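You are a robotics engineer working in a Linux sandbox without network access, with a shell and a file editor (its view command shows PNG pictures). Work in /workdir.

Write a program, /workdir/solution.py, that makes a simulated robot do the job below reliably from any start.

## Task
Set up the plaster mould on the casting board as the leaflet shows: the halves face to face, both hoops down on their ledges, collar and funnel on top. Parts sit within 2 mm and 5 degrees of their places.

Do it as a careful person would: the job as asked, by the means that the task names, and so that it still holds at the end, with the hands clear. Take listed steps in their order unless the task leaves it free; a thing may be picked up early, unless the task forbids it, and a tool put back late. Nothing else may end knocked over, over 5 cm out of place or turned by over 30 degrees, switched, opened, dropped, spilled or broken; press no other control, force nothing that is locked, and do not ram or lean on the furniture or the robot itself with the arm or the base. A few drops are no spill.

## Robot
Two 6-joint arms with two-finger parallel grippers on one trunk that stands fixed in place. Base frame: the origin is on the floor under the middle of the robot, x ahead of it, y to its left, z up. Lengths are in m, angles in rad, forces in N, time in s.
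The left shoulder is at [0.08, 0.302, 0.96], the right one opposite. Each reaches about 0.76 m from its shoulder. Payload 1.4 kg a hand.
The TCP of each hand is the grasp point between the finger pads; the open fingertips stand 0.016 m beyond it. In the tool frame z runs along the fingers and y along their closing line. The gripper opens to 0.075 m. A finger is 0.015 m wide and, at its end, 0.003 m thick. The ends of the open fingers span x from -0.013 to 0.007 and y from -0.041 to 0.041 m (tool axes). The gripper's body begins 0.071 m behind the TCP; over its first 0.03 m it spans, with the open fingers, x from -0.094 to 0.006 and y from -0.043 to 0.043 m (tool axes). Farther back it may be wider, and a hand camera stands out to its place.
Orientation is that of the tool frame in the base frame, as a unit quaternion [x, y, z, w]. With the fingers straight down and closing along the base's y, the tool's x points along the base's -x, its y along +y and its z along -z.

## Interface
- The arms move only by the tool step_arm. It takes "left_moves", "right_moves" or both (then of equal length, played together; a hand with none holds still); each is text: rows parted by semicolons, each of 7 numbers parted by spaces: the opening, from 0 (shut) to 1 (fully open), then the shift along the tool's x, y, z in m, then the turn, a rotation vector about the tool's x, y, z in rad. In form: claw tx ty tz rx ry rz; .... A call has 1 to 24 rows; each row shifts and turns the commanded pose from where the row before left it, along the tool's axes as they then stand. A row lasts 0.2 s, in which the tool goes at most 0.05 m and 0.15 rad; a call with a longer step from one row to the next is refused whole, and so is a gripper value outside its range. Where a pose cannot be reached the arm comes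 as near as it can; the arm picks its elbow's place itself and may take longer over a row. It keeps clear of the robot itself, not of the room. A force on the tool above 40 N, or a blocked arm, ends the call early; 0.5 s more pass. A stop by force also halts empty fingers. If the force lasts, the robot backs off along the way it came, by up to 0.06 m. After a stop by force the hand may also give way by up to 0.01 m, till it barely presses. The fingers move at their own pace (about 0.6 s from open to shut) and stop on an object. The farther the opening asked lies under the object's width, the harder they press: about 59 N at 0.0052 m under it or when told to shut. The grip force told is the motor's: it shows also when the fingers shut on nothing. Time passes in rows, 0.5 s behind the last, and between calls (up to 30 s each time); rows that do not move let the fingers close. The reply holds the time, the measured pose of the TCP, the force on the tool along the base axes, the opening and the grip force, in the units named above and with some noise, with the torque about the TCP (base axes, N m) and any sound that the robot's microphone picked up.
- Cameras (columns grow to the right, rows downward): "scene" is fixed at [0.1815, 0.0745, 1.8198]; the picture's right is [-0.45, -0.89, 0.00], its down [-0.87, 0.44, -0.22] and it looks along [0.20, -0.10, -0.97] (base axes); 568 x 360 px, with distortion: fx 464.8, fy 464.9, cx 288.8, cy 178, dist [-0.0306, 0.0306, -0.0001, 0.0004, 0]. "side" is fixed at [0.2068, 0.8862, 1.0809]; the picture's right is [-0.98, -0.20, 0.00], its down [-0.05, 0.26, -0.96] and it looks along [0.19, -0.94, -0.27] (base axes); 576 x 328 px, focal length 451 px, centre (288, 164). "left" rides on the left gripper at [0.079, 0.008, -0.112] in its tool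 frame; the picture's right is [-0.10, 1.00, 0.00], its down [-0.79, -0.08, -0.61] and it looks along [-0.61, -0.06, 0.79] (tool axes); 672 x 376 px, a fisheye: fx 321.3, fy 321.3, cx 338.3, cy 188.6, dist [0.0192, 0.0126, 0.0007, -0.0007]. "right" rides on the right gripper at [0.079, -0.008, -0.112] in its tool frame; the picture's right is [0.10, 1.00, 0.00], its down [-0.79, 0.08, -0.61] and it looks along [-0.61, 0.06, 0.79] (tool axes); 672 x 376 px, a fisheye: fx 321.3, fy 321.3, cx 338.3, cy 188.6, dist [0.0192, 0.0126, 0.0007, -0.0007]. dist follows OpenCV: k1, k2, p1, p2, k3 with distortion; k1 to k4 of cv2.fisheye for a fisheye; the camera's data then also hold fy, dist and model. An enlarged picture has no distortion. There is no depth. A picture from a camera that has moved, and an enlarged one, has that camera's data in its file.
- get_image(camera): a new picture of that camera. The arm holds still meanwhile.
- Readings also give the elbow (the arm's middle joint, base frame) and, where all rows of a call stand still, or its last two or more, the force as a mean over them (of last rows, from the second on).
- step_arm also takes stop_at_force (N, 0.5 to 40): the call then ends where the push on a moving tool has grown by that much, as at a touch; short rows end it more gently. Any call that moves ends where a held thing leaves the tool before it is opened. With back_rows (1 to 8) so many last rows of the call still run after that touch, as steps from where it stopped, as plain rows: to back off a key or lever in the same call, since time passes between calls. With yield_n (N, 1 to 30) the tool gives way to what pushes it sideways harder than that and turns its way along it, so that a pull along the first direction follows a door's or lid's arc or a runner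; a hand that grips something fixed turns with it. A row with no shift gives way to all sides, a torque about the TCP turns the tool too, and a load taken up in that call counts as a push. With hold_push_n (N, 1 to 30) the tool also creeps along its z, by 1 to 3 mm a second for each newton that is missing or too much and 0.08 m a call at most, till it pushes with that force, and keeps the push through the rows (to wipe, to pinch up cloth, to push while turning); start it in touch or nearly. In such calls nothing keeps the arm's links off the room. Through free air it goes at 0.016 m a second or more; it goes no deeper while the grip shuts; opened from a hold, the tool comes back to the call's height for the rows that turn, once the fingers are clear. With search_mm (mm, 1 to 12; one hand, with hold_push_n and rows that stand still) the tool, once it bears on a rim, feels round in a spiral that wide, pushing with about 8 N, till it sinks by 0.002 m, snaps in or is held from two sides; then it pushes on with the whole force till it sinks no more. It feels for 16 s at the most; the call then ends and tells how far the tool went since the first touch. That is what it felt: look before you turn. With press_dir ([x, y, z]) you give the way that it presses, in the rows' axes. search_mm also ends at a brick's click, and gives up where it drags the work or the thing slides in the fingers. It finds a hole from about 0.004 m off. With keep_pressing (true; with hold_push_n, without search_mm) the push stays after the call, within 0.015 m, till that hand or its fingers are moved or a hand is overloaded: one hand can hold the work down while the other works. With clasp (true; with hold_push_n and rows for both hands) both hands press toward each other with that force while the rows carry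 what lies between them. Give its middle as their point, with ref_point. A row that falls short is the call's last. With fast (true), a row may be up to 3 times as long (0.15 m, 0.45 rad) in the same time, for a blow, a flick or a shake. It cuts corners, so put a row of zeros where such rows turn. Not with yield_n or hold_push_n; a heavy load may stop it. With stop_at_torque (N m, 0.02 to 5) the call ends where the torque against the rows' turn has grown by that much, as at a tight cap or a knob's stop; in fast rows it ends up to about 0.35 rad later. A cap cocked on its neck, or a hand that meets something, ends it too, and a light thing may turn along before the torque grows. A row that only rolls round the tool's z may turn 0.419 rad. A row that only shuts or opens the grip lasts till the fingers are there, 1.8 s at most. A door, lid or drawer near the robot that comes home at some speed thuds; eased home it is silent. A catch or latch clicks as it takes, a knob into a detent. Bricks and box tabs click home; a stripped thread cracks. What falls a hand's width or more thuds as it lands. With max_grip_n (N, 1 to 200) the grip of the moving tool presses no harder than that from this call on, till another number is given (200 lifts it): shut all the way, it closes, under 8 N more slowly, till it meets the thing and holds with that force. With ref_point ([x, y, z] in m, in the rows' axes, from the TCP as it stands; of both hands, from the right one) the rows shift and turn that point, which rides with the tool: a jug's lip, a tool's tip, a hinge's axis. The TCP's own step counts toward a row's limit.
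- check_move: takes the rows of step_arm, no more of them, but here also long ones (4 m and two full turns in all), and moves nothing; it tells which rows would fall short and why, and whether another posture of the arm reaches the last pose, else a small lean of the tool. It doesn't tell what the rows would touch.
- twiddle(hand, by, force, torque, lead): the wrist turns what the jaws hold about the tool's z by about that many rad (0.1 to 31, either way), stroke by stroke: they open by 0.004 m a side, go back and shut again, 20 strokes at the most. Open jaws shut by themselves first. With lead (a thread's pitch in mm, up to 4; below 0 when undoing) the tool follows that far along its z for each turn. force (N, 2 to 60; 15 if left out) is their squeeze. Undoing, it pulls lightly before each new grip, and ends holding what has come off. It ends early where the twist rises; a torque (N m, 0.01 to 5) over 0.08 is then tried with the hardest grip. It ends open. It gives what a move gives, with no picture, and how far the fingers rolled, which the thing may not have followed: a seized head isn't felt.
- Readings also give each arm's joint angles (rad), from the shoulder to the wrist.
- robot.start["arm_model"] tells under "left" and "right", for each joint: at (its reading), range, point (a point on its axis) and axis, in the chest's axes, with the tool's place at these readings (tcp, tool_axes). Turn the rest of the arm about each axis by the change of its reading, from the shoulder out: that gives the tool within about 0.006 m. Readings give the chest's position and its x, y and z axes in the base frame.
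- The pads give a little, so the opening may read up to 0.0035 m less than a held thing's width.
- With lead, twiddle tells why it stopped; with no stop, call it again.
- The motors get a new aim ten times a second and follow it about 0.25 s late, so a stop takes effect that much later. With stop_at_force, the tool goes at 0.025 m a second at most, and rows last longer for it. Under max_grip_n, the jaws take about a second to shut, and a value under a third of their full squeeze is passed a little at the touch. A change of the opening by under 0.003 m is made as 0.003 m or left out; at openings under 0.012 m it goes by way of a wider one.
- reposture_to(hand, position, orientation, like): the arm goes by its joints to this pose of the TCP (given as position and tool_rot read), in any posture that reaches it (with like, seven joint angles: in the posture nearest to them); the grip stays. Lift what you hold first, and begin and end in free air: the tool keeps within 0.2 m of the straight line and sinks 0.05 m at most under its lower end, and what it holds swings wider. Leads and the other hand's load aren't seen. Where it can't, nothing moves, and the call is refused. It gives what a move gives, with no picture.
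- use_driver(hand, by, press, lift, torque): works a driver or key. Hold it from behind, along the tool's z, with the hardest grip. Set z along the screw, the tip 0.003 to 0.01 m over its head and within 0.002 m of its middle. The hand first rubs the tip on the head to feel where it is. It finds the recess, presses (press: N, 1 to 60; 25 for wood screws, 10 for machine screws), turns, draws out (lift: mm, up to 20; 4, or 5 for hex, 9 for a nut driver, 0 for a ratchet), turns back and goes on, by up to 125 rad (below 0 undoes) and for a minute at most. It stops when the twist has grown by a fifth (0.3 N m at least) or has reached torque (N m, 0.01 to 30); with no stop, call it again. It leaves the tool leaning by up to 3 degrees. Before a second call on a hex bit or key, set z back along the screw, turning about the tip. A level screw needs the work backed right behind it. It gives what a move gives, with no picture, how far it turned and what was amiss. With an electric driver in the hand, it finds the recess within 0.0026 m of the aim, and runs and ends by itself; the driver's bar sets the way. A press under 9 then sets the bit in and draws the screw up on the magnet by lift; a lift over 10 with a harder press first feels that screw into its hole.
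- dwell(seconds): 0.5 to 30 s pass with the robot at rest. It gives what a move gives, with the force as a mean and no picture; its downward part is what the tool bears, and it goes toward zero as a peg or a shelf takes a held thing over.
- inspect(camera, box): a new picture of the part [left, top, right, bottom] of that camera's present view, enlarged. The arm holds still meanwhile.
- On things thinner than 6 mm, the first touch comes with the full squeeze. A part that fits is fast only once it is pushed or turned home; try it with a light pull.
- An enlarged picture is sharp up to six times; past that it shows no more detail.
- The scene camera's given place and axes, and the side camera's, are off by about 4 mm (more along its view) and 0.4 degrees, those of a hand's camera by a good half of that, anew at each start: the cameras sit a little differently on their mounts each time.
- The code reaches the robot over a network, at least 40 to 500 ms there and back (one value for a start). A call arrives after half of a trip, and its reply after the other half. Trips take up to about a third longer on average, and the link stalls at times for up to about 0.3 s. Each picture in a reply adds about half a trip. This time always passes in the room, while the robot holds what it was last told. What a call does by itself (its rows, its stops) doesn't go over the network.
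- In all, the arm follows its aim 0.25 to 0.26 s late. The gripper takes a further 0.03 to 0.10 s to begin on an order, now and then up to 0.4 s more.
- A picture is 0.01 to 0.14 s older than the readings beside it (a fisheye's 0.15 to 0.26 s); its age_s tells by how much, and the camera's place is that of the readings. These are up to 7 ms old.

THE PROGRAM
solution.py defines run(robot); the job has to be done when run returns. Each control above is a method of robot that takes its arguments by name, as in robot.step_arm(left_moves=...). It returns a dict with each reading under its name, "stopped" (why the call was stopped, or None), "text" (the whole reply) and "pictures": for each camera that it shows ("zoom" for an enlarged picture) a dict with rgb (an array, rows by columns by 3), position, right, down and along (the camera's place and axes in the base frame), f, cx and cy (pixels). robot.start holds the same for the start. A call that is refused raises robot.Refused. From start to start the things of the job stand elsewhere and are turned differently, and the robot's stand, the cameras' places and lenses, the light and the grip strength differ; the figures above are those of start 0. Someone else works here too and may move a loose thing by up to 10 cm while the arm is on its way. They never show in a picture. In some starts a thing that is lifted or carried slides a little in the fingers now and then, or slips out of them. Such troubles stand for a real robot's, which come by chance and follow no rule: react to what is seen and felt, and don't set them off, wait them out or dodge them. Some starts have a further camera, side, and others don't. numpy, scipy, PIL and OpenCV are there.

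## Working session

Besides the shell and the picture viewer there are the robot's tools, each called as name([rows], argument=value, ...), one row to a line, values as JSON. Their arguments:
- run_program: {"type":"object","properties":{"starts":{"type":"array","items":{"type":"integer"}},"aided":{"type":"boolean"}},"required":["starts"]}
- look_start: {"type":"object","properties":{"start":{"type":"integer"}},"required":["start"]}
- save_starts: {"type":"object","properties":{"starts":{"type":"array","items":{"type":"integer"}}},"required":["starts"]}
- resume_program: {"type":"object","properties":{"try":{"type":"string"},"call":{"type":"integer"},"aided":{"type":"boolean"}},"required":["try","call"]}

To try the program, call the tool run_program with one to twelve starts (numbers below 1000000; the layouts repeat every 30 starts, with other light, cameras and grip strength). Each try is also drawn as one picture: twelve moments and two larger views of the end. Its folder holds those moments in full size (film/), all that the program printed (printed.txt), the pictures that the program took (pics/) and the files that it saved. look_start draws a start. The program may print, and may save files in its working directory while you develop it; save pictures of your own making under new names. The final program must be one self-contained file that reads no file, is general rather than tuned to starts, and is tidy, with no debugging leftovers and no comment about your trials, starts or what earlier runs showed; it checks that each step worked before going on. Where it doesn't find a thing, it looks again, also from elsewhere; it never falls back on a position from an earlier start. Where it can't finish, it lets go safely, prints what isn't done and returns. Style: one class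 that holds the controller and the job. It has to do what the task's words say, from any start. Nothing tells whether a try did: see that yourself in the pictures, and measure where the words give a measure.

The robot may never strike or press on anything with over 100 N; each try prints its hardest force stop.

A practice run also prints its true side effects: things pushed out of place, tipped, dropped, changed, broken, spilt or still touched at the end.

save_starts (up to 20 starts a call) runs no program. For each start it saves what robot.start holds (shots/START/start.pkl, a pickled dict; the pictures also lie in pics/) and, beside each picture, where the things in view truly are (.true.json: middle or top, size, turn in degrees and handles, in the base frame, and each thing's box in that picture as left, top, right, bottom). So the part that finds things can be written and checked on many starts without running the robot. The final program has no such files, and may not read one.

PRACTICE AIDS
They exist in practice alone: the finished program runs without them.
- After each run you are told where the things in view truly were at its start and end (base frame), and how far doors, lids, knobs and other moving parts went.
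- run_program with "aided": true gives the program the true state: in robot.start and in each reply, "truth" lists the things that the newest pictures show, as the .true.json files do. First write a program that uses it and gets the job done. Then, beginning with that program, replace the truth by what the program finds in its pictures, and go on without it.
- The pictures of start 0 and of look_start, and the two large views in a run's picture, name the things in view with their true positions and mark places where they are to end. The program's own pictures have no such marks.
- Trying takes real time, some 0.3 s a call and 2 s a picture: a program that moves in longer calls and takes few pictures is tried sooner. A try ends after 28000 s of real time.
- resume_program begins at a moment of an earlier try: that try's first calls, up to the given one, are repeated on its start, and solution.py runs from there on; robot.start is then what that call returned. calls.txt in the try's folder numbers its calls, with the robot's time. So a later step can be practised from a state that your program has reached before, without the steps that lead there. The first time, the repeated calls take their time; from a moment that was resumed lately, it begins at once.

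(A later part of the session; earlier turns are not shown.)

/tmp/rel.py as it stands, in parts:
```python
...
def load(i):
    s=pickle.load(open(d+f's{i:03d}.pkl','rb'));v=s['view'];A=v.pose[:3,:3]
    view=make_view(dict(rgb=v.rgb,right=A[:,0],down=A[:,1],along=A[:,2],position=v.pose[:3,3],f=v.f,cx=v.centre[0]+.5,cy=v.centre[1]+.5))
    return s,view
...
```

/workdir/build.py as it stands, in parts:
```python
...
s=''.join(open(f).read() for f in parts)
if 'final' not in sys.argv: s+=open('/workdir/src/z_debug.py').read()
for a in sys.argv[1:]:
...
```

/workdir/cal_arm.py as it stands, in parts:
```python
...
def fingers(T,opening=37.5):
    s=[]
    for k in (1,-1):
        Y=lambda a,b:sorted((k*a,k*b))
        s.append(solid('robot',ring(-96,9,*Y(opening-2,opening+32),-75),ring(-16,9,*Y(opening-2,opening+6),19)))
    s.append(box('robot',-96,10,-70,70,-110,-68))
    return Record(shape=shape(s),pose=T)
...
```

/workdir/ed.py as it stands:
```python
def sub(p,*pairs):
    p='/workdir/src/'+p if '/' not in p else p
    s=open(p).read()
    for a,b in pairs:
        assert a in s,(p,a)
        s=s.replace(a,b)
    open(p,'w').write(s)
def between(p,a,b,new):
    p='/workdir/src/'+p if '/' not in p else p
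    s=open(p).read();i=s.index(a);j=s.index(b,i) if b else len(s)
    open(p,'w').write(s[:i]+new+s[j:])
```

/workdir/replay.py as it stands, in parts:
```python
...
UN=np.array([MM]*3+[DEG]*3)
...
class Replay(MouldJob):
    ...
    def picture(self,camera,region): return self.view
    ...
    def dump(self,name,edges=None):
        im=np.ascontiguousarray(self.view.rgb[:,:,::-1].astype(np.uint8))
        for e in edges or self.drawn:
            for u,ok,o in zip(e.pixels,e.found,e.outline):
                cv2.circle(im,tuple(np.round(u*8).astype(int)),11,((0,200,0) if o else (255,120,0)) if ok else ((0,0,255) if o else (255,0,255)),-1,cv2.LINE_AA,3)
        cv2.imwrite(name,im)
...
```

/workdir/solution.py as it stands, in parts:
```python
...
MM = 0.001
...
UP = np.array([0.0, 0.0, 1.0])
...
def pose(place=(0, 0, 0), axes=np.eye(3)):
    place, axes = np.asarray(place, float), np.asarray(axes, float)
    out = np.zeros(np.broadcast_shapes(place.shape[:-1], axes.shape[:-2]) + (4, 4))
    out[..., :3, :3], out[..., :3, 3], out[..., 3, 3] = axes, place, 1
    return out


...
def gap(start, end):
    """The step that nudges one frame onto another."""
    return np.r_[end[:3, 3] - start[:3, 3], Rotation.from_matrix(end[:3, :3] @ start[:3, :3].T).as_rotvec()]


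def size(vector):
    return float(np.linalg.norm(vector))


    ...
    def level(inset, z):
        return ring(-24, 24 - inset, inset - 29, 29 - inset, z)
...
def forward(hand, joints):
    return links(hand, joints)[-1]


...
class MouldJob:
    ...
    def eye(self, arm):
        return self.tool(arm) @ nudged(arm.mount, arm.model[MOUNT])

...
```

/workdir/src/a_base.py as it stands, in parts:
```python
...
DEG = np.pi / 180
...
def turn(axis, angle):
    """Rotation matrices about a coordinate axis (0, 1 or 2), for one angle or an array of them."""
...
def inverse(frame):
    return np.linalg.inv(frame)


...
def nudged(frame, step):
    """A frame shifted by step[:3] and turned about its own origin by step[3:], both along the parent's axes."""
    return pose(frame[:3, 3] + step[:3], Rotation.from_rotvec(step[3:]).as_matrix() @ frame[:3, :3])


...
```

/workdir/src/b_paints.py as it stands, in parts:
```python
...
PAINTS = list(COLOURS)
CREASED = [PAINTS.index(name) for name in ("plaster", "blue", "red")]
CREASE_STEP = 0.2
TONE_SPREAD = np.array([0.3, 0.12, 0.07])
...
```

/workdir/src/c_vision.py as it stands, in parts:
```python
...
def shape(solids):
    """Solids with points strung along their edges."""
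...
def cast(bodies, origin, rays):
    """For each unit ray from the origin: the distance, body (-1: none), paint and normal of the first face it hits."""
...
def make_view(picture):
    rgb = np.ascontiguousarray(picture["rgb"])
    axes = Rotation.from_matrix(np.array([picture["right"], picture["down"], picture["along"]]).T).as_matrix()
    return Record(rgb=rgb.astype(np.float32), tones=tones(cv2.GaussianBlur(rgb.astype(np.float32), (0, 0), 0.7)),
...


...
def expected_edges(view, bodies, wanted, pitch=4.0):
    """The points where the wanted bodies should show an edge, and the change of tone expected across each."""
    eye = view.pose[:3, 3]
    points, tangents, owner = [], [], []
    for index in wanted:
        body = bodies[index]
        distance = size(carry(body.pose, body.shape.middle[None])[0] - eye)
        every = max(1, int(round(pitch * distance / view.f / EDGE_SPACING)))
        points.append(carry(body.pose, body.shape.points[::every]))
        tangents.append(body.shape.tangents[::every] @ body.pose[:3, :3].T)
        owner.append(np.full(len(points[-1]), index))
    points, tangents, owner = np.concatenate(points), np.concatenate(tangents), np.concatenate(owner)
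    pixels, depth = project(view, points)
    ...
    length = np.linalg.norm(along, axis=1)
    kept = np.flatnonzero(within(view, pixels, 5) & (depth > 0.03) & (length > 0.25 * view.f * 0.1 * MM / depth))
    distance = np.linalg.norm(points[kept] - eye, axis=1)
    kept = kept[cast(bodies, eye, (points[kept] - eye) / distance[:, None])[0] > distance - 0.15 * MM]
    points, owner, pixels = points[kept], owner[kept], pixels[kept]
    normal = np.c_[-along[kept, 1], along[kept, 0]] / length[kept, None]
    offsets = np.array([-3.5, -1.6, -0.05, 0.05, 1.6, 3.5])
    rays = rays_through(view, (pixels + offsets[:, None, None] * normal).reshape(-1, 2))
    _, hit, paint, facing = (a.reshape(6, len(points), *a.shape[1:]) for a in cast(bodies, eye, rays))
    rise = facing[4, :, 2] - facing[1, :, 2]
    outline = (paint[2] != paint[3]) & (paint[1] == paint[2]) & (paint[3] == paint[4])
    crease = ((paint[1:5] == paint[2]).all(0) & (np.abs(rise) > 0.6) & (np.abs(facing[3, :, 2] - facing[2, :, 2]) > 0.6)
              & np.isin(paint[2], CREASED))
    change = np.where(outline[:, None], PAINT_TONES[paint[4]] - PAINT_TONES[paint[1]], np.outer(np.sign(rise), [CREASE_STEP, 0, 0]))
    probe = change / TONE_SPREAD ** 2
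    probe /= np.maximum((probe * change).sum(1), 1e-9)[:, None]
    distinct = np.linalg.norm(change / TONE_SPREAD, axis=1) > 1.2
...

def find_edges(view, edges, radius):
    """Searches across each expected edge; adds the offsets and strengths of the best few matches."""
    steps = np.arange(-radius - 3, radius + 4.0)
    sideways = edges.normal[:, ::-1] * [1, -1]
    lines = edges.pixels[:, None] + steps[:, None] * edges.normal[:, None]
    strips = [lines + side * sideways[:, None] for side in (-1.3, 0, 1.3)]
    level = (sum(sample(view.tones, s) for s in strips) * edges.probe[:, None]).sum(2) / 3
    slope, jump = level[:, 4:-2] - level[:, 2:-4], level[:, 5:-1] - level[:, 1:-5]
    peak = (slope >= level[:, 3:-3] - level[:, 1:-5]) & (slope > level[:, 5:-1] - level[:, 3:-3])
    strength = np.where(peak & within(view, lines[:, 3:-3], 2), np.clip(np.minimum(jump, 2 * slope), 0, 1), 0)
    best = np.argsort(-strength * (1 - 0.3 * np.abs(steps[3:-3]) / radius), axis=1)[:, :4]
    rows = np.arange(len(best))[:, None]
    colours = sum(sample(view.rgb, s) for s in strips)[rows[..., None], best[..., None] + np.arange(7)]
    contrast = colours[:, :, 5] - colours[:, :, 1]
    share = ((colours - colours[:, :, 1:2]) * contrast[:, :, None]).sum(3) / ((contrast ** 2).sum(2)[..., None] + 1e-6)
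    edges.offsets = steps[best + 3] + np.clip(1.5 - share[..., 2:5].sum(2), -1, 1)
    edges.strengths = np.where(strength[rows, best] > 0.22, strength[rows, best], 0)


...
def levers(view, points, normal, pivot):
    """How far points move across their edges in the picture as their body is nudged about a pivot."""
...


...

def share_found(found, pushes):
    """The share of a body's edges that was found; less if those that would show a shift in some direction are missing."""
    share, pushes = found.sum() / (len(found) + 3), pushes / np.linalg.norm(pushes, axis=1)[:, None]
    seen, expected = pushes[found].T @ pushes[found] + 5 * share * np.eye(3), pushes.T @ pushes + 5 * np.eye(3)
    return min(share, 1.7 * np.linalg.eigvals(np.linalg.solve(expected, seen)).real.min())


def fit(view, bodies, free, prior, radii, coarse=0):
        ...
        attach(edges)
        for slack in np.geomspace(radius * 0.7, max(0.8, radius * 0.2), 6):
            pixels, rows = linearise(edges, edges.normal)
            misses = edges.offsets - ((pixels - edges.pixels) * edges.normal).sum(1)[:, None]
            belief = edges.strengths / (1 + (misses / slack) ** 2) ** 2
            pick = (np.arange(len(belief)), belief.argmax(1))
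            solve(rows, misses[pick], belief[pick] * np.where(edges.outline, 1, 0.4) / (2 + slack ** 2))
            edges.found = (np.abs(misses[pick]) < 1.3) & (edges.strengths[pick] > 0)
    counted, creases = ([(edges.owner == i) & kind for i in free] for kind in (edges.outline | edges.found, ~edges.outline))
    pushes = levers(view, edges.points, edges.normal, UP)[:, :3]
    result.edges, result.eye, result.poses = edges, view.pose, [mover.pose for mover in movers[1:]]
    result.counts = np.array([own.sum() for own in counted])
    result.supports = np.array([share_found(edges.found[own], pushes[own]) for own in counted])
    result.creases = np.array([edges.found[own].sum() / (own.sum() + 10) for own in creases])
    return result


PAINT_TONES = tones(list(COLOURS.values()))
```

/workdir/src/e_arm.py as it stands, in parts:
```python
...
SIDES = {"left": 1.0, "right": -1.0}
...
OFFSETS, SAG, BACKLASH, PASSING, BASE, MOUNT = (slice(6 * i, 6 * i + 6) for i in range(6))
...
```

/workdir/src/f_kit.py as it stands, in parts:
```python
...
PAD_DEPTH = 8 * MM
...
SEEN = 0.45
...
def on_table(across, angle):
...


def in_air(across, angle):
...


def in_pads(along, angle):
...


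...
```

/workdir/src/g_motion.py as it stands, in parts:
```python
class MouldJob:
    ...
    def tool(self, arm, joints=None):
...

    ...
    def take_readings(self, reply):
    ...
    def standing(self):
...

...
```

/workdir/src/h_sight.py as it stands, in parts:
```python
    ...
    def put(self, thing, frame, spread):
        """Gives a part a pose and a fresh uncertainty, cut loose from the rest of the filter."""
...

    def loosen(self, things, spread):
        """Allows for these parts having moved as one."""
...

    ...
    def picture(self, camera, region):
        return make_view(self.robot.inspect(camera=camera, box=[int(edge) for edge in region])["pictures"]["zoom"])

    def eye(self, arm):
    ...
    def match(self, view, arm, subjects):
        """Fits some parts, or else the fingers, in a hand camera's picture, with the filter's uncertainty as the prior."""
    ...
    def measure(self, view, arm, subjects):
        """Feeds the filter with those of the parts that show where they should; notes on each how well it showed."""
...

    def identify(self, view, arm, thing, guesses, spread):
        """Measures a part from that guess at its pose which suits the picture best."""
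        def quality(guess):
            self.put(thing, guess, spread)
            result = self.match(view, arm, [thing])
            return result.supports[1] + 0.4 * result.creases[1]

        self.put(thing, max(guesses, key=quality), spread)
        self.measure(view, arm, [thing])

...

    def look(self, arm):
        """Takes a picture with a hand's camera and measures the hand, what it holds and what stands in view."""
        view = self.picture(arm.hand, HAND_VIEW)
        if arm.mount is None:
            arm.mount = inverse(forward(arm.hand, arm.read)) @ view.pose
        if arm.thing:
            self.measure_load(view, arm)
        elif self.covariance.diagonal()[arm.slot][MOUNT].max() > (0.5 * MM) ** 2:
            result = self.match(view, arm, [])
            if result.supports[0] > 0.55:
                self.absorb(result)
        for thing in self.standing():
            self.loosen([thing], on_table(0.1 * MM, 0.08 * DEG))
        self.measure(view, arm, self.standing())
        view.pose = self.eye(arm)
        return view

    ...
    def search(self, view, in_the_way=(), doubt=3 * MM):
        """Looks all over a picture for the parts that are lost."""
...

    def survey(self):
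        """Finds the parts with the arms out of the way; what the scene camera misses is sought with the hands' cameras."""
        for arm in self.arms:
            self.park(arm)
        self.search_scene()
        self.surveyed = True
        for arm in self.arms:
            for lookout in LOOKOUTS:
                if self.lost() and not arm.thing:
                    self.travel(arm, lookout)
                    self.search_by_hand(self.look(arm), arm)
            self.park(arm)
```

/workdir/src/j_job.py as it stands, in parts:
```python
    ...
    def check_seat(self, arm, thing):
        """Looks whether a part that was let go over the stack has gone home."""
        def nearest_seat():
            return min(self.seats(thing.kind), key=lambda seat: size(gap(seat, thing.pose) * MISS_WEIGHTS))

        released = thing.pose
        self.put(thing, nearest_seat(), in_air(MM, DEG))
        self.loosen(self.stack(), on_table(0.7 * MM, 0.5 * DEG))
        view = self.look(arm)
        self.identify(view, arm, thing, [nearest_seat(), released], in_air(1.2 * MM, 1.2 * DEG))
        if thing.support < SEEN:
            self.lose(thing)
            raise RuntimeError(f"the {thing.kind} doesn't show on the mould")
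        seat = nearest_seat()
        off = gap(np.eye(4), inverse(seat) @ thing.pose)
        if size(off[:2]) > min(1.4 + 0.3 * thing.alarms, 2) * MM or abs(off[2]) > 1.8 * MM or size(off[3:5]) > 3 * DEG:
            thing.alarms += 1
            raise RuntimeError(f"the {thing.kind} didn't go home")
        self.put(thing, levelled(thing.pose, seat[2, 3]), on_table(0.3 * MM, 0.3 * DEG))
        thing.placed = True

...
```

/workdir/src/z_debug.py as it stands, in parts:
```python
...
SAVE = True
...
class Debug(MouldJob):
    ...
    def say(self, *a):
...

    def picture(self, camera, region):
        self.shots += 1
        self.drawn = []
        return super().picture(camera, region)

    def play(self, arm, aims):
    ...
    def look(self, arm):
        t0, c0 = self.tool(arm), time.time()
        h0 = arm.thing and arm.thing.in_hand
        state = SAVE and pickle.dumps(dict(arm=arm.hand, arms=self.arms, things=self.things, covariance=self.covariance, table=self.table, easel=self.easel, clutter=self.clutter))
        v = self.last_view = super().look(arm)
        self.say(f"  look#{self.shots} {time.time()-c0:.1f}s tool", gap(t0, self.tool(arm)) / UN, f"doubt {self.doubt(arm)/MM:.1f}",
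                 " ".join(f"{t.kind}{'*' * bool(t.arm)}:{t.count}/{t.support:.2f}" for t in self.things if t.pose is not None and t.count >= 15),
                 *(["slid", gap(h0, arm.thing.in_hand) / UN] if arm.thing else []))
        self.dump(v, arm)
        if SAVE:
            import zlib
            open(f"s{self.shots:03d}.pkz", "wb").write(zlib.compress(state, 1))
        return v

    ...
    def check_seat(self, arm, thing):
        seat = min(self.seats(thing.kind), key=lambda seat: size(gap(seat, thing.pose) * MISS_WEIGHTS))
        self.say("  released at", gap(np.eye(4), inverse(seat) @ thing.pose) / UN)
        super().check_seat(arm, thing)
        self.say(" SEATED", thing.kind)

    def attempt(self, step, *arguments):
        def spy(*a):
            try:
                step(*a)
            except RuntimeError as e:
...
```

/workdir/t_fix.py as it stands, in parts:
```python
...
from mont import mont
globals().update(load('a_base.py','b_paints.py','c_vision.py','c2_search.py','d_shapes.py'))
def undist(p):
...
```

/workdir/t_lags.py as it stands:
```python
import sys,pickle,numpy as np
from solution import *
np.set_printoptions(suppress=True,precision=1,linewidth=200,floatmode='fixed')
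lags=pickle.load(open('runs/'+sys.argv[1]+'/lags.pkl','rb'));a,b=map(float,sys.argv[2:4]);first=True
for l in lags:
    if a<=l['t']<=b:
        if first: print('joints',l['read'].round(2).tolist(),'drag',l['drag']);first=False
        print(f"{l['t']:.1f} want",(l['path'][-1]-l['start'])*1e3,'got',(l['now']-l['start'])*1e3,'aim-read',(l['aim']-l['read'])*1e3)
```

```bash
cd /workdir && cat > /tmp/a.py <<'EOF'
import sys,os;sys.path.insert(0,'/workdir')
from replay import *
for s in range(42,54):
    run=f'016_start{s}';out=[];J=sorted(glob.glob(f'runs/{run}/pics/*_zoom.json'))
    for f in sorted(glob.glob(f'runs/{run}/s*.pkz')):
        n=int(f[-7:-4]);st=pickle.loads(zlib.decompress(open(f,'rb').read()));a=[a for a in st['arms'] if a.hand==st['arm']][0]
        if a.mount is None: continue
        j=json.load(open(J[n-1]));g=gap(forward(a.hand,a.read)@a.mount,pose(j['position'],Rotation.from_matrix(np.array([j['right'],j['down'],j['along']]).T).as_matrix()))/UN
        out.append((size(g[:3]),n,g,j['age_s']))
    out.sort(key=lambda o:-o[0])
    print(s,'median %.2f'%np.median([o[0] for o in out]),'age',out[0][3],[(o[1],round(o[0],1),round(size(o[2][3:]),2)) for o in out[:5]])
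EOF
python3 /tmp/a.py; python3 t_lags.py 016_start48 135 148; python3 - <<'EOF'
import pickle,numpy as np
np.set_printoptions(suppress=True,precision=3)
from solution import *
for l in pickle.load(open('runs/016_start48/lags.pkl','rb')):
    if 135<l['t']<139: print(np.c_[l['path'][-5:],forward('left',l['path'][-5:])[:,:3,3]])
EOF
```

```text
42 median 0.57 age 0.176 [(54, 2.3, 0.15), (52, 2.3, 0.14), (64, 2.3, 0.14), (51, 2.2, 0.11), (53, 2.2, 0.12)]
43 median 0.71 age 0.199 [(98, 2.8, 0.36), (93, 1.9, 0.18), (46, 1.8, 0.06), (99, 1.8, 0.1), (102, 1.7, 0.07)]
44 median 0.50 age 0.216 [(62, 1.5, 0.11), (80, 1.4, 0.14), (61, 1.3, 0.06), (63, 1.2, 0.09), (79, 1.2, 0.04)]
45 median 0.58 age 0.201 [(56, 2.9, 0.11), (57, 2.7, 0.14), (17, 2.6, 0.18), (18, 2.6, 0.21), (19, 2.6, 0.14)]
46 median 0.93 age 0.188 [(43, 2.2, 0.12), (40, 2.0, 0.04), (33, 1.9, 0.53), (42, 1.9, 0.04), (26, 1.7, 0.18)]
47 median 1.77 age 0.192 [(62, 2.5, 0.12), (40, 2.2, 0.05), (69, 2.2, 0.09), (58, 2.2, 0.07), (57, 2.2, 0.08)]
48 median 1.74 age 0.206 [(89, 2.6, 0.14), (117, 2.6, 0.17), (21, 2.4, 0.1), (23, 2.4, 0.11), (38, 2.4, 0.11)]
49 median 0.52 age 0.191 [(198, 1.0, 0.12), (179, 1.0, 0.07), (95, 0.9, 0.05), (16, 0.9, 0.06), (100, 0.9, 0.07)]
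50 median 1.05 age 0.189 [(17, 2.4, 0.14), (34, 2.2, 0.17), (13, 2.1, 0.15), (38, 2.1, 0.15), (47, 2.1, 0.13)]
51 median 1.19 age 0.245 [(64, 3.1, 0.52), (34, 2.5, 0.41), (25, 2.2, 0.32), (33, 2.1, 0.29), (68, 2.0, 0.27)]
52 median 0.50 age 0.166 [(42, 1.8, 0.26), (14, 1.5, 0.15), (34, 1.3, 0.13), (15, 1.3, 0.14), (36, 1.2, 0.17)]
53 median 0.78 age 0.234 [(73, 1.8, 0.24), (57, 1.7, 0.15), (35, 1.5, 0.11), (36, 1.4, 0.1), (72, 1.4, 0.09)]
joints [0.1, 1.08, 0.56, 1.2, 0.93, -1.02] drag [1.6 0.9 0.6 0.5 1.4 1.3]
138.1 want [ -456.3   631.0 -1351.1   975.0 -1004.8 -1436.8] got [ -456.6   632.1 -1375.4   993.5  -991.2 -1435.9] aim-read [ -4.8   5.3   3.5  -6.0 -15.1  -7.4]
139.8 want [  3.6  12.9  10.2   5.4 -12.4  -2.2] got [ 4.2 19.7 18.3  8.0 -4.8 -3.0] aim-read [  5.0   1.7  -5.7   1.9 -11.8  -6.4]
141.2 want [  0.0 -11.3   0.0  -6.9  -6.3   0.0] got [ -0.0 -16.5  10.3 -12.8  -6.4   0.0] aim-read [  1.2 -22.6 -16.0   0.1  -7.7  -0.1]
142.5 want [ -0.5  -0.6  25.5 -23.5  -1.1   0.8] got [  0.0  -5.9  18.2 -10.4   0.2   0.8] aim-read [  0.4 -22.0   3.3 -11.3  -8.5   7.2]
143.9 want [ -0.5  -2.0  45.2 -43.8  -1.3   0.1] got [  0.1 -19.2  56.1 -50.4  -0.6   0.1] aim-read [  0.5 -14.0  -6.7   0.1  -8.0  -0.2]
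145.5 want [ -0.5  12.1  22.7 -21.9  -0.7   0.1] got [ -0.2  19.9  24.7 -21.0  -0.4   0.7] aim-read [-5.6 -2.4 -2.2 -4.0 -8.0 -1.3]
146.5 want [ -0.3 -11.1  28.2 -27.8  -0.2  -0.6] got [  0.2 -11.4  39.1 -34.5   0.6  -2.0] aim-read [ -1.7 -21.8  -7.6   0.6  -0.9  -6.1]
147.6 want [ -0.5  -1.5  16.4 -18.7  -0.8   1.4] got [  0.1  -1.8   7.2 -11.4  -3.0   4.6] aim-read [ -0.4 -21.8   4.4  -7.9  -6.6   4.8]
[[ 0.161  0.918  0.897  0.941  1.042 -0.816  0.586  0.158  0.891]
 [ 0.147  0.961  0.818  0.986  1.011 -0.86   0.593  0.16   0.892]
 [ 0.134  1.004  0.738  1.03   0.98  -0.905  0.599  0.163  0.893]
 [ 0.12   1.047  0.658  1.075  0.948 -0.949  0.605  0.166  0.894]
 [ 0.106  1.09   0.579  1.12   0.917 -0.994  0.61   0.169  0.895]]
```

```bash
cd /workdir && cat > /tmp/a.py <<'EOF'
import sys,os;sys.path.insert(0,'/workdir')
from replay import *
for s in (42,48,51):
    run=f'016_start{s}';out=[];J=sorted(glob.glob(f'runs/{run}/pics/*_zoom.json'))
    lags=pickle.load(open(f'runs/{run}/lags.pkl','rb'))
    for f in sorted(glob.glob(f'runs/{run}/s*.pkz'))[:27]:
        n=int(f[-7:-4]);st=pickle.loads(zlib.decompress(open(f,'rb').read()));a=[a for a in st['arms'] if a.hand==st['arm']][0]
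        j=json.load(open(J[n-1]));V=pose(j['position'],Rotation.from_matrix(np.array([j['right'],j['down'],j['along']]).T).as_matrix())
        l=min(lags,key=lambda l:size(l['read']-a.read));p=np.r_[[l['start']],l['path']];v=gap(forward(a.hand,p[-2]),forward(a.hand,p[-1]))/UN
        out.append((n,a.hand,inverse(forward(a.hand,a.read))@V,forward(a.hand,a.read),v))
    print(s)
    for h in SIDES:
        o=[x for x in out if x[1]==h]
        if not o: continue
        m=np.median([gap(o[0][2],x[2]) for x in o],0);M=nudged(o[0][2],m)
        for x in o:
            g=gap(x[3]@M,x[3]@x[2])/UN
            if size(g[:3])>0.5 or size(x[4][:3])>9: print('  ',x[0],h,g.round(1),'last row',x[4].round(0))
EOF
python3 /tmp/a.py
```

```text
42
   9 left [ 0.2  0.4 -0.1  0.  -0.  -0.1] last row [  2. -16.  -9.  -1.  -0.  -6.]
   10 left [-0.2  0.7 -0.2  0.   0.   0. ] last row [ -2.  -3. -18.  -0.   1.   1.]
   11 left [-0.1  0.8  0.1  0.  -0.  -0. ] last row [-0. -0. -8. -0.  0.  0.]
   12 left [-0.2  0.5 -0.1  0.1 -0.  -0. ] last row [-0. -0. -3.  0. -0. -0.]
   13 left [-0.2  0.6 -0.1  0.   0.   0. ] last row [-0. -0.  5.  0. -0.  0.]
   14 left [ 0.1 -0.   0.2  0.1 -0.   0. ] last row [  1. -18.   1.  -0.  -0.   3.]
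   16 left [ 0.2  0.  -0.5  0.  -0.  -0.1] last row [-0. -1. -0. -0.  0.  0.]
   19 left [-0.1  0.1 -0.1  0.   0.   0. ] last row [-10. -21.   6.  -2.  -0.  -1.]
   23 left [ 1.3 -0.3 -0.3  0.  -0.1 -0. ] last row [ 2. 14.  2.  0. -2.  5.]
   24 left [ 1.6 -0.6 -0.2  0.  -0.1  0. ] last row [-0.  0. -3.  0.  0. -0.]
   25 left [ 1.3 -0.5 -0.1  0.  -0.1 -0. ] last row [ 1. -0. -2. -0. -0.  0.]
   26 left [ 1.6 -0.3 -0.2  0.  -0.1 -0. ] last row [-0.  0.  7. -0. -0. -0.]
   34 left [ 0.1 -0.1  0.1 -0.   0.  -0.1] last row [-20. -18.  -7.  -0.  -0.  -3.]
   27 right [-0.1  0.1  0.1  0.  -0.   0. ] last row [ 3. 24. -9.  0. -1.  3.]
   28 right [-0. -0. -0.  0.  0. -0.] last row [ -3.   0. -13.  -0.   0.   0.]
   31 right [-0.1 -0.8  0.4 -0.   0.  -0.1] last row [-0. -0.  5.  0. -0. -0.]
   32 right [ 1.1 -0.6  0.   0.1 -0.   0. ] last row [-1. -0.  1. -1. -2. -3.]
   33 right [ 1.2 -0.7  0.1  0.  -0.   0. ] last row [-0. -0.  8.  0. -0.  0.]
48
   8 left [-1.5 -0.5  0.2 -0.   0.   0. ] last row [ 11.  -9. -14.   2.  -1.   2.]
   9 left [-1.7 -0.5  0.1 -0.1  0.1 -0.1] last row [ -1.  -1. -20.   0.   2.  -1.]
   10 left [-1.7 -0.6 -0.1 -0.   0.1 -0. ] last row [ 0.  0. -7.  0.  0.  0.]
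   11 left [-1.4 -0.9  0.  -0.1  0.1  0. ] last row [ 0. -0. -3. -0. -0. -0.]
   12 left [-1.4 -1.3  0.2 -0.  -0.  -0.1] last row [-0. -0.  5.  0. -0. -0.]
   13 left [-0.9 -0.2 -0.  -0.   0.1  0. ] last row [  0.   0. -23.  -0.   0.   0.]
   14 left [-0.9 -0.1  0.1 -0.1  0.1  0. ] last row [-0. -0.  8.  0. -0. -0.]
   15 left [-0.8 -0.2  0.2  0.   0.   0. ] last row [-0. -0.  1.  1. -2.  0.]
   16 left [-0.8 -0.1  0.2  0.   0.1 -0. ] last row [-1. -0. -8. -0.  0. -0.]
   17 left [-0.7 -0.  -0.   0.   0.   0. ] last row [-0.  0. -3. -0.  0.  0.]
   18 left [-0.6  0.  -0.3  0.   0.1  0. ] last row [-0. -0.  5.  0. -0. -0.]
   19 left [ 0.  -1.  -0.1 -0.   0.  -0. ] last row [ -0.   0. -21.   0.   0.  -0.]
   20 left [-0.  -1.2 -0.2 -0.   0.   0. ] last row [-1.  0. -3.  0.  0.  0.]
   21 left [-0.2 -1.2 -0.2 -0.   0.  -0. ] last row [-1.  0. -0.  0.  0. -0.]
   22 left [-0.2 -1.2  0.1 -0.  -0.   0. ] last row [-0.  0.  3.  0.  0.  0.]
   23 left [-0.  -1.3  0.1 -0.1 -0.  -0. ] last row [-1.  0. -2.  0.  0.  0.]
   24 left [-0.  -1.2 -0.  -0.1  0.   0. ] last row [-1.  0. -2. -0.  0.  0.]
   25 left [ 0.  -0.9 -0.2 -0.1  0.   0. ] last row [-0.  0.  7. -0. -0.  0.]
   26 left [-0.1  0.   0.   0.   0.  -0. ] last row [-10.   1.   1.  -1.  -2.   4.]
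   28 left [-0.3 -0.4 -0.3  0.   0.  -0.1] last row [ 0.  0. -3.  0. -0.  0.]
   30 left [ 0.8 -1.   1.6 -0.1 -0.3  0. ] last row [ 5.  3.  1. -1. -1. -2.]
   31 left [ 0.2 -1.5  0.2 -0.   0.  -0. ] last row [ 1.  0. -3. -0. -0.  0.]
   38 left [-0.1 -1.3  0.1 -0.   0.  -0. ] last row [  3. -24.  -9.  -1.  -1.  -4.]
   39 left [ 0.2 -1.  -0.  -0.1 -0.  -0. ] last row [-1.  0. -3.  0.  0. -0.]
   40 left [-0.3 -1.  -0.2 -0.1  0.   0. ] last row [ 0. -0.  0.  0. -0. -1.]
51
   8 left [-0.5 -1.4  0.1 -0.2  0.1 -0. ] last row [ -2. -15. -13.   0.  -0.   1.]
   9 left [-0.5 -1.5  0.2 -0.2  0.1 -0. ] last row [ -6.   1. -18.  -0.   2.   1.]
   17 left [-0.4 -1.5  0.1 -0.1  0.  -0. ] last row [ -4. -16. -13.   1.  -1.   1.]
   18 left [-0.1 -1.5 -0.1 -0.2  0.1  0. ] last row [ 0. -0. -6.  0. -0.  0.]
   19 left [-0.3 -1.6 -0.3 -0.2  0.1  0.1] last row [-0.  0. -3. -0.  0. -0.]
   20 left [-0.5 -1.8  0.  -0.2  0.1 -0. ] last row [-0.  0.  5. -0. -0. -0.]
   21 left [ 0.4  0.  -0.  -0.   0.   0. ] last row [ 4. -9. -1. -1. -1. -5.]
   22 left [ 0.6 -0.1 -0.  -0.  -0.   0.1] last row [ 0. -0. -2.  0. -0. -0.]
   23 left [ 0.5 -0.2  0.3 -0.  -0.1  0. ] last row [ 0. -1. -2. -0. -0. -0.]
   25 left [ 0.8 -0.3 -0.1 -0.1  0.  -0. ] last row [-0.  0.  7. -0. -0.  0.]
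   26 left [-0.4 -1.1  0.  -0.1  0.1  0. ] last row [-1.  1.  1.  0. -1.  4.]
   27 left [-0.7 -1.4  0.  -0.2  0.1 -0. ] last row [-0.  0. -8. -0.  0.  0.]
   28 left [-0.6 -1.3 -0.  -0.2  0.1 -0.1] last row [ 1. -0. -3. -0.  0. -0.]
   29 left [-0.6 -1.7 -0.  -0.2  0.1 -0. ] last row [-0.  0.  5. -0. -0. -0.]
   30 left [ 0.5 -0.1  0.2 -0.  -0.   0. ] last row [ 7.  0.  1. -1. -1. -4.]
   31 left [ 0.5 -0.2 -0.1 -0.  -0.  -0. ] last row [ 0.  0. -3. -0. -0.  0.]
   32 left [ 0.7 -0.1  0.  -0.  -0.  -0. ] last row [-0. -0. -2.  0.  0.  0.]
   33 left [ 0.5 -0.5 -0.  -0.1 -0.  -0. ] last row [-0.  0.  7. -0. -0.  0.]
   34 left [ 0.5 -0.5  0.6 -0.2 -0.1 -0. ] last row [ -0.   0. -20.   0.   0.   0.]
   36 left [ 0.  -0.3 -0.5 -0.   0.1 -0. ] last row [ 1. -0. -3. -0. -0.  0.]
   37 left [ 0.2 -0.5 -0.8 -0.1  0.1 -0. ] last row [-0.  0.  5. -0. -0. -0.]
   38 left [ 0.4 -0.5 -0.5 -0.   0.1  0. ] last row [  0.   0. -13.   0.   0.  -0.]
   40 left [ 0.8 -0.3 -0.3 -0.  -0.   0. ] last row [ 1. -7.  1. -1. -1. -1.]
   45 left [ 0.7 -0.1 -0.2  0.  -0.   0.1] last row [ -7. -25.  -6.  -1.  -1.  -4.]
```

```bash
cd /workdir && cp -r src /tmp/src_v2a && cp solution.py /tmp/sol_v2a.py && cat src/b_paints.py && python3 - <<'EOF'
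from ed import *
between('c_vision.py',"    _, hit, paint, facing = (a.reshape(6","def find_edges",'''    reach, hit, paint, facing = (a.reshape(6, len(points), *a.shape[1:]) for a in cast(bodies, eye, rays))
    rise, change = facing[4, :, 2] - facing[1, :, 2], PAINT_TONES[paint[4]] - PAINT_TONES[paint[1]]
    plain = (paint[1] == paint[2]) & (paint[3] == paint[4])
    known = plain & (paint != PAINTS.index("unknown")).all(0)
    outline = known & (np.linalg.norm(change / TONE_SPREAD, axis=1) > 1.2)
    crease = (known & (paint[2] == paint[3]) & np.isin(paint[2], CREASED) & (np.abs(rise) > 0.6)
              & (np.abs(facing[3, :, 2] - facing[2, :, 2]) > 0.6))
    rim = plain & ~outline & ~crease & (np.ptp(np.minimum(reach[2:4], 9), axis=0) > 4 * MM)
    change = np.where(outline[:, None], change, np.outer(np.where(crease, np.sign(rise) * CREASE_STEP, RIM_STEP), [1, 0, 0]))
    probe = change / TONE_SPREAD ** 2
    probe /= (probe * change).sum(1)[:, None]
    kept = (outline | crease | rim) & (hit[2:4] == owner).any(0)
    return Record(points=points[kept], owner=owner[kept], pixels=pixels[kept], normal=normal[kept],
                  probe=probe[kept], outline=outline[kept], rim=rim[kept])


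''')
sub('c_vision.py',
('''    """The points where the wanted bodies should show an edge, and the change of tone expected across each."""''',
 '''    """The points where the wanted bodies should show an edge, and the change of tone expected across each.

    An outline parts two known paints, a crease two faces in different light; a rim stands before anything else.
    """'''),
('''    slope, jump = level[:, 4:-2] - level[:, 2:-4], level[:, 5:-1] - level[:, 1:-5]
    peak = (slope >= level[:, 3:-3] - level[:, 1:-5]) & (slope > level[:, 5:-1] - level[:, 3:-3])
''','''    slopes, jump = level[:, 3:-1] - level[:, 1:-3], level[:, 5:-1] - level[:, 1:-5]
    slopes, jump = (np.where(edges.rim[:, None], np.abs(values), values) for values in (slopes, jump))
    slope = slopes[:, 1:-1]
    peak = (slope >= slopes[:, :-2]) & (slope > slopes[:, 2:])
'''),
('''def share_found(found, pushes):
    """The share of a body's edges that was found; less if those that would show a shift in some direction are missing."""
    share, pushes = found.sum() / (len(found) + 3), pushes / np.linalg.norm(pushes, axis=1)[:, None]
    seen, expected = pushes[found].T @ pushes[found] + 5 * share * np.eye(3), pushes.T @ pushes + 5 * np.eye(3)
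''','''def share_found(found, weights, pushes):
    """The share of a body's edges that was found; less if those that would show a shift in some direction are missing."""
    share, pushes = found.sum() / (weights.sum() + 3), pushes / np.linalg.norm(pushes, axis=1)[:, None]
    seen, expected = pushes[found].T @ pushes[found] + 5 * share * np.eye(3), weights * pushes.T @ pushes + 5 * np.eye(3)
'''),
('''    counted, creases = ([(edges.owner == i) & kind for i in free] for kind in (edges.outline | edges.found, ~edges.outline))
    pushes = levers(view, edges.points, edges.normal, UP)[:, :3]
''','''    owned, weights = [edges.owner == i for i in free], np.where(edges.outline | edges.found, 1, 0.2)
    pushes, creases = levers(view, edges.points, edges.normal, UP)[:, :3], ~edges.outline & ~edges.rim
'''),
('''    result.counts = np.array([own.sum() for own in counted])
    result.supports = np.array([share_found(edges.found[own], pushes[own]) for own in counted])
    result.creases = np.array([edges.found[own].sum() / (own.sum() + 10) for own in creases])
''','''    result.counts = np.array([int(weights[own].sum()) for own in owned])
    result.supports = np.array([share_found(edges.found[own], weights[own], pushes[own]) for own in owned])
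    result.merits = np.array([2 * edges.found[own].sum() for own in owned]) - result.counts
    result.creases = np.array([edges.found[own & creases].sum() / ((own & creases).sum() + 10) for own in owned])
'''))
EOF
grep -n CREASE_STEP src/*.py
```

```text
# ---------------------------------------------------------------- how things look

COLOURS = {"table": (180, 148, 106), "board": (104, 79, 59), "cleat": (190, 160, 116), "plaster": (200, 191, 175),
           "blue": (76, 98, 143), "red": (178, 76, 62), "yellow": (170, 128, 30),
           "paper": (195, 186, 166), "finger": (55, 53, 51), "unknown": (115, 114, 104)}
PAINTS = list(COLOURS)
CREASED = [PAINTS.index(name) for name in ("plaster", "blue", "red")]
CREASE_STEP = 0.2
TONE_SPREAD = np.array([0.3, 0.12, 0.07])
LABEL_SPREAD = np.array([0.25, 0.09, 0.06])
EDGE_SPACING = 1.5 * MM
EASEL_WIDTH, EASEL_DEPTH, EASEL_HEIGHT, CLUTTER_HEIGHT = 422, 145, 265, 100
src/b_paints.py:9:CREASE_STEP = 0.2
src/c_vision.py:153:    change = np.where(outline[:, None], change, np.outer(np.where(crease, np.sign(rise) * CREASE_STEP, RIM_STEP), [1, 0, 0]))
```

```bash
cd /workdir && python3 - <<'EOF'
from ed import *
sub('b_paints.py',("CREASE_STEP = 0.2","CREASE_STEP, RIM_STEP = 0.2, 0.35"))
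sub('h_sight.py',
('''        return make_view(self.robot.inspect(camera=camera, box=[int(edge) for edge in region])["pictures"]["zoom"])
''','''        """An enlarged picture, taken anew if the arms hadn't come to rest."""
        for _ in range(3):
            before = [self.tool(arm) for arm in self.arms]
            self.take_readings(self.robot.inspect(camera=camera, box=[int(edge) for edge in region]))
            if all(size(gap(tool, self.tool(arm))[:3]) < 0.45 * MM for tool, arm in zip(before, self.arms)):
                break
        return make_view(self.reply["pictures"]["zoom"])
'''))
between('h_sight.py',"    def identify(","    def look(",'''    def likeliest(self, view, arm, thing, guesses, spread):
        """That guess at a part's pose which suits the picture best, and its merit."""
        before, covariance, merits = thing.pose, self.covariance.copy(), []
        for guess in guesses:
            self.put(thing, guess, spread)
            merits.append(self.match(view, arm, [thing]).merits[1])
        self.put(thing, before, spread)
        self.covariance = covariance
        return guesses[np.argmax(merits)], max(merits)

    def measure_load(self, view, arm):
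        """Measures the held part, and seeks it more widely if it may have slid in the fingers."""
        thing, spread = arm.thing, in_pads(5 * MM, 4 * DEG) + in_air(0.7 * MM, DEG)
        self.loosen([thing], in_pads(0.5 * MM, 0.4 * DEG))
        tracked = self.match(view, arm, [thing])
        if tracked.supports[1] < 0.75:
            pads = self.tool(arm) @ pose(PAD_DEPTH * UP)
            guesses = pads @ pose(axes=turn(1, np.array([0, -10, 10, -20, 20]) * DEG)) @ inverse(pads) @ thing.pose
            guess, merit = self.likeliest(view, arm, thing, guesses, spread)
            if merit > max(tracked.merits[1], 0) + 30:
                self.put(thing, guess, spread)
        self.measure(view, arm, [thing])

    def measure_standing(self, view, arm):
        """Measures what stands in view; where none of it shows as expected, the arm is doubted first."""
        things = self.standing()
        for thing in things:
            self.loosen([thing], on_table(0.1 * MM, 0.08 * DEG))
        self.measure(view, arm, things)
        if sum(thing.count >= 30 for thing in things) > 1 and all(thing.support < SEEN for thing in things):
            passing = np.arange(arm.slot.start, arm.slot.stop)[PASSING]
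            self.covariance[passing, passing] += (0.8 * DEG) ** 2
            self.measure(view, arm, things)

''')
sub('h_sight.py',('''        for thing in self.standing():
            self.loosen([thing], on_table(0.1 * MM, 0.08 * DEG))
        self.measure(view, arm, self.standing())
        view.pose''','''        self.measure_standing(view, arm)
        view.pose'''))
sub('j_job.py',('''        self.identify(view, arm, thing, [nearest_seat(), released], in_air(1.2 * MM, 1.2 * DEG))
''','''        spread = in_air(1.2 * MM, 1.2 * DEG)
        self.put(thing, self.likeliest(view, arm, thing, [nearest_seat(), released], spread)[0], spread)
        self.measure(view, arm, [thing])
'''))
between('z_debug.py',"    def identify(","    def survey(",'''    def likeliest(self, view, arm, thing, guesses, spread):
        g, m = super().likeliest(view, arm, thing, guesses, spread)
        self.say(f"  likeliest {thing.kind} merit {m} guess", [i for i, x in enumerate(guesses) if np.array_equal(x, g)])
        return g, m

''')
sub('z_debug.py',('''        self.shots += 1
        self.drawn = []
        return super().picture(camera, region)
''','''        self.drawn, inspect, first = [], self.robot.inspect, self.shots

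        def counted(**k):
            self.shots += 1
            return inspect(**k)
        robot, self.robot = self.robot, Record(inspect=counted)
        try:
            v = super().picture(camera, region)
        finally:
            self.robot = robot
        if self.shots > first + 1:
            self.say("  RETAKEN", self.shots - first - 1)
        self.state = SAVE and camera != "scene" and pickle.dumps(dict(arm=camera, arms=self.arms, things=self.things, covariance=self.covariance, table=self.table, easel=self.easel, clutter=self.clutter))
        return v
'''),
('''        state = SAVE and pickle.dumps(dict(arm=arm.hand, arms=self.arms, things=self.things, covariance=self.covariance, table=self.table, easel=self.easel, clutter=self.clutter))
        v = self.last_view''','''        v = self.last_view'''),("zlib.compress(state, 1)","zlib.compress(self.state, 1)"),
('''        super().check_seat(arm, thing)
        self.say(" SEATED", thing.kind)''','''        try:
            super().check_seat(arm, thing)
        finally:
            if thing.pose is not None:
                self.say(f"  seat check {thing.count}/{thing.support:.2f}", gap(np.eye(4), inverse(seat) @ thing.pose) / UN)
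                self.dump(self.last_view, arm, "i")
        self.say(" SEATED", thing.kind)'''))
EOF
python3 build.py final; export OMP_NUM_THREADS=1; (python3 replay.py 016_start49 33 34; python3 replay.py 016_start50 29 30; cp /tmp/f34.png /tmp/g1.png;  cp /tmp/f30.png /tmp/g2.png; python3 replay.py 016_start51 37 38; cp /tmp/f38.png /tmp/g3.png;  python3 replay.py 016_start48 31); python3 mont.py tmp.png 2 0.75 /tmp/g1.png /tmp/g2.png /tmp/g3.png /tmp/f31.png
```

```text
1651 lines
33 tool [-0.62  0.36 -0.59 -0.11  0.09  0.15] board:29/0.91 half*:133/0.84 half:113/0.93 blue:30/0.91 red:254/0.96 slid [ 0.4   0.12  0.82 -0.07  0.15 -0.02]
34 tool [ 0.08 -0.4  -0.2  -0.08 -0.01 -0.02] board:56/0.95 half*:56/0.84 half:186/0.90 blue:29/0.90 red:151/0.94 slid [ 0.55 -0.03  0.61  0.02 -0.05  0.02]
29 tool [-0.31 -0.19  0.14 -0.01  0.01  0.06] board:118/0.97 half*:143/0.92 half:108/0.93 collar:127/0.97 funnel:59/0.83 slid [-0.02 -0.    0.09 -0.04  0.09 -0.01]
30 tool [-0.02  0.08  0.09  0.04 -0.    0.02] board:112/0.97 half*:61/0.86 half:221/0.95 collar:107/0.97 funnel:63/0.92 slid [ 0.1  -0.    0.01  0.02  0.03  0.01]
37 tool [ 0.01  0.01  0.    0.02 -0.01 -0.02] half*:150/0.95 slid [ 0.65  0.29 -1.45  0.25 -0.21  0.28]
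38 tool [ 0.74  0.16 -0.48  0.03 -0.12  0.12] half*:80/0.95 half:94/0.86 funnel:33/0.81 slid [-0.1   0.   -0.51 -0.12  0.22  0.03]
31 tool [-3.88 -1.04 -5.71  0.35  1.17 -0.08] board:260/0.97 foot:63/0.85 half:106/0.96 half*:280/0.87 collar:91/0.96 funnel:21/0.83 slid [ 0.1  -0.03  0.42 -0.04  0.03 -0.02]
```

View /workdir/tmp.png

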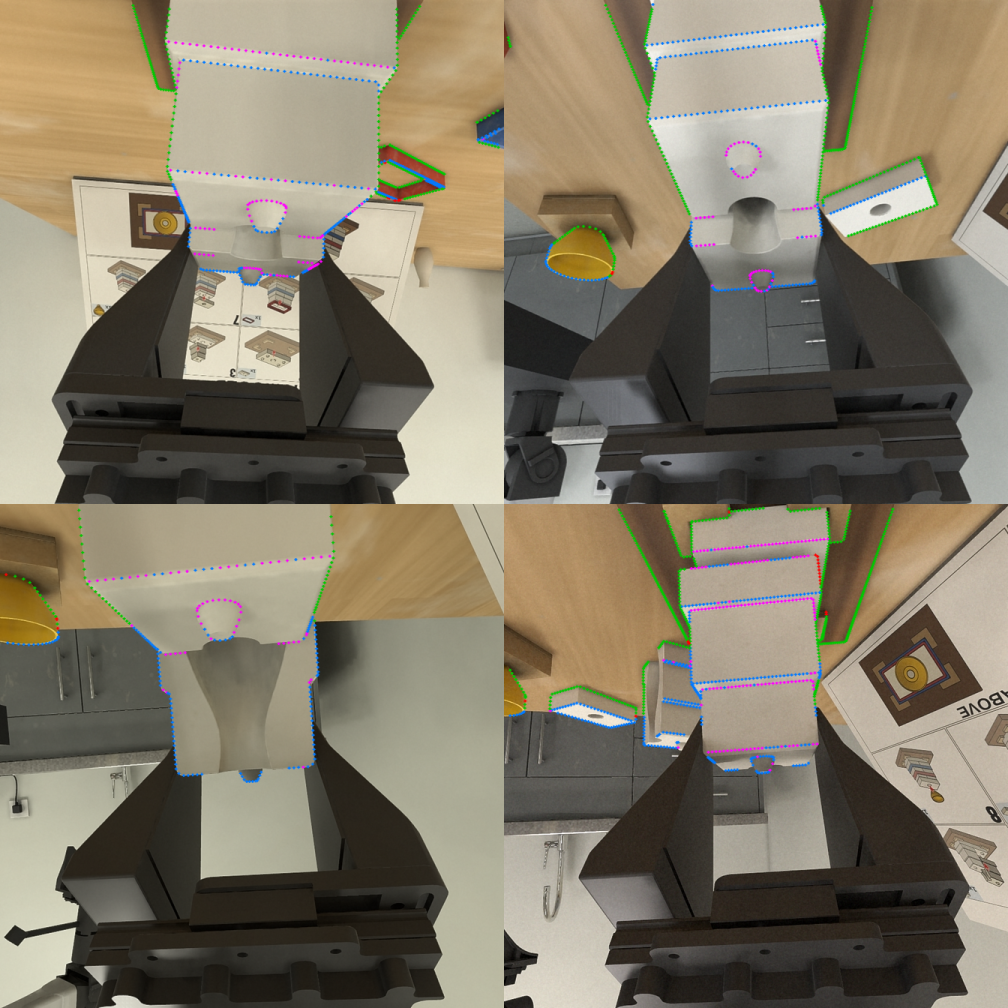

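```bash
cd /workdir && cat > t_reg.py <<'EOF'
from replay import *
for run in sys.argv[1:]:
    old={int(m[1]):l for l in open(f'runs/{run}/log.txt') if (m:=re.search(r'look#(\d+)',l))}
    for n,l in old.items():
        j=Replay(run,n);a=j.arm
        if a.mount is None: continue
        t0,h0=j.tool(a),a.thing and a.thing.in_hand
        P={id(t):t.pose for t in j.things}
        j.look(a)
        v=[np.array(x.split(),float) for x in re.findall(r'\[([-\d. ]+)\]',l[8:])]
        dt=gap(t0,j.tool(a))/UN-v[0];dh=gap(h0,a.thing.in_hand)/UN-v[1] if a.thing else np.zeros(6)
        o=re.findall(r'(\w+\*?):(\d+)/([\d.]+)',l)
        low=[f"{t.kind}{'*'*bool(t.arm)}:{t.count}/{t.support:.2f}" for t in j.things if t.pose is not None and t.count>=15 and t.support<(0.75 if t.arm else 0.55)]
        if size(dt[:3])>0.6 or size(dh[:3])>0.5 or size(dh[3:])>0.4 or low: print(run[-2:],n,a.thing and a.thing.kind,'dtool',dt[:3],'dhand',dh,low,flush=True)
EOF
export OMP_NUM_THREADS=1; (python3 t_reg.py 016_start42 016_start45 > /tmp/r1.txt 2>&1 &  python3 t_reg.py 016_start44 016_start47 > /tmp/r2.txt 2>&1; wait); cat /tmp/r1.txt /tmp/r2.txt | sed -E 's/ +/ /g' | cut -c1-170
```

```text
45 10 None dtool [0.03 0.99 0.5 ] dhand [0. 0. 0. 0. 0. 0.] []
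45 11 None dtool [ 0.01 -0.18 -0.17] dhand [0. 0. 0. 0. 0. 0.] ['board:24/0.36']
45 37 half dtool [-0. -0. 0.01] dhand [ 0.77 -0.07 0.36 0.11 0.68 0.22] []
45 38 half dtool [ 0. 0. -0.01] dhand [ 0.62 -0.03 0.33 0.07 0.48 -0. ] []
45 39 half dtool [0. 0. 0.] dhand [ 0.68 -0.06 0.22 0.07 0.52 0.03] []
45 40 half dtool [0. 0.01 0. ] dhand [ 0.69 -0.03 0.14 0.03 0.44 -0.01] []
45 50 None dtool [-0.01 -0.02 -0.01] dhand [0. 0. 0. 0. 0. 0.] ['board:81/0.46']
45 51 None dtool [ 0.01 -0.02 -0.01] dhand [0. 0. 0. 0. 0. 0.] ['board:63/0.55']
45 53 red dtool [-0.03 -0.02 -0.01] dhand [ 0.01 -0. -0.02 -0.01 -0. 0. ] ['board:56/0.44']
44 72 None dtool [-0.01 -0.02 -0.02] dhand [0. 0. 0. 0. 0. 0.] ['board:31/0.44']
44 74 collar dtool [-0. -0. -0.] dhand [ 1.39 -0.01 2.27 -0. 3.06 0.01] []
44 75 collar dtool [-0. -0. -0.] dhand [ 1.49 0.02 2.03 -0.07 3.02 -0.03] []
44 76 collar dtool [0. 0. 0.] dhand [ 1.43 0.03 1.85 -0.05 2.82 -0.04] []
44 77 collar dtool [-0. -0. 0.01] dhand [ 1.5 0.04 1.63 -0.11 2.83 -0.04] []
44 83 funnel dtool [-0. -0. 0.01] dhand [ 0.93 -0.11 -2.28 -0.05 0.04 0.02] ['funnel*:97/0.74']
47 32 half dtool [-0. -0.02 0. ] dhand [-0.06 -0. -0.11 0.01 -0.14 0.01] ['foot:69/0.48']
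47 33 half dtool [ 0.09 0.23 -0.08] dhand [ 0.02 -0. -0.02 0.01 0.02 0. ] ['foot:57/0.41']
47 40 blue dtool [-0. 0. 0.] dhand [-0. -0. -0. 0. 0. 0.] ['funnel:35/0.45']
47 50 red dtool [ 0.01 -0. -0. ] dhand [ 0.01 -0. -0.01 -0. 0.01 0. ] ['funnel:37/0.50']
47 55 None dtool [-0. 0.01 -0. ] dhand [0. 0. 0. 0. 0. 0.] ['foot:17/0.38']
47 59 collar dtool [-0. 0. 0.] dhand [ 0. 0. 0. 0. 0. -0.] ['funnel:27/0.43']
```

```bash
cd /workdir && export OMP_NUM_THREADS=1; (python3 t_survey.py runs/014_start3[0-5] > /tmp/r1.txt 2>&1 & python3 t_survey.py runs/014_start3[6-9] runs/014_start4[01] > /tmp/r2.txt 2>&1; wait); cat /tmp/r1.txt /tmp/r2.txt | cut -c1-200
```

```text
30 7.8s pics 8 shift [ 8. -3.] clutter [] [] {'funnel': 0.62}
31 8.3s pics 8 shift [ 1. -2.] clutter [] [] {'funnel': 0.81}
32 9.0s pics 7 shift [-4.  2.] clutter [] [] {'funnel': 0.79}
33 9.9s pics 8 shift [-7. -4.] clutter [[0.61, 0.47]] [] {'board': 0.83}
34 9.9s pics 7 shift [-0.  0.] clutter [] [] {'board': 0.67, 'funnel': 0.75}
35 6.7s pics 8 shift [ 2. -3.] clutter [] [] {'funnel': 0.61}
36 9.5s pics 9 shift [-9.  2.] clutter [[0.31, 0.48]] [] {'funnel': 0.82}
37 15.5s pics 9 shift [3. 4.] clutter [] [] {'funnel': 0.79}
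38 8.7s pics 9 shift [2. 3.] clutter [] [] {'funnel': 0.54}
39 10.7s pics 8 shift [ 2. -0.] clutter [] [] {'funnel': 0.77}
40 9.5s pics 9 shift [ 3. -5.] clutter [] [] {'board': 0.84, 'funnel': 0.64}
41 7.2s pics 7 shift [1. 6.] clutter [] [] {'board': 0.76, 'funnel': 0.61}
```

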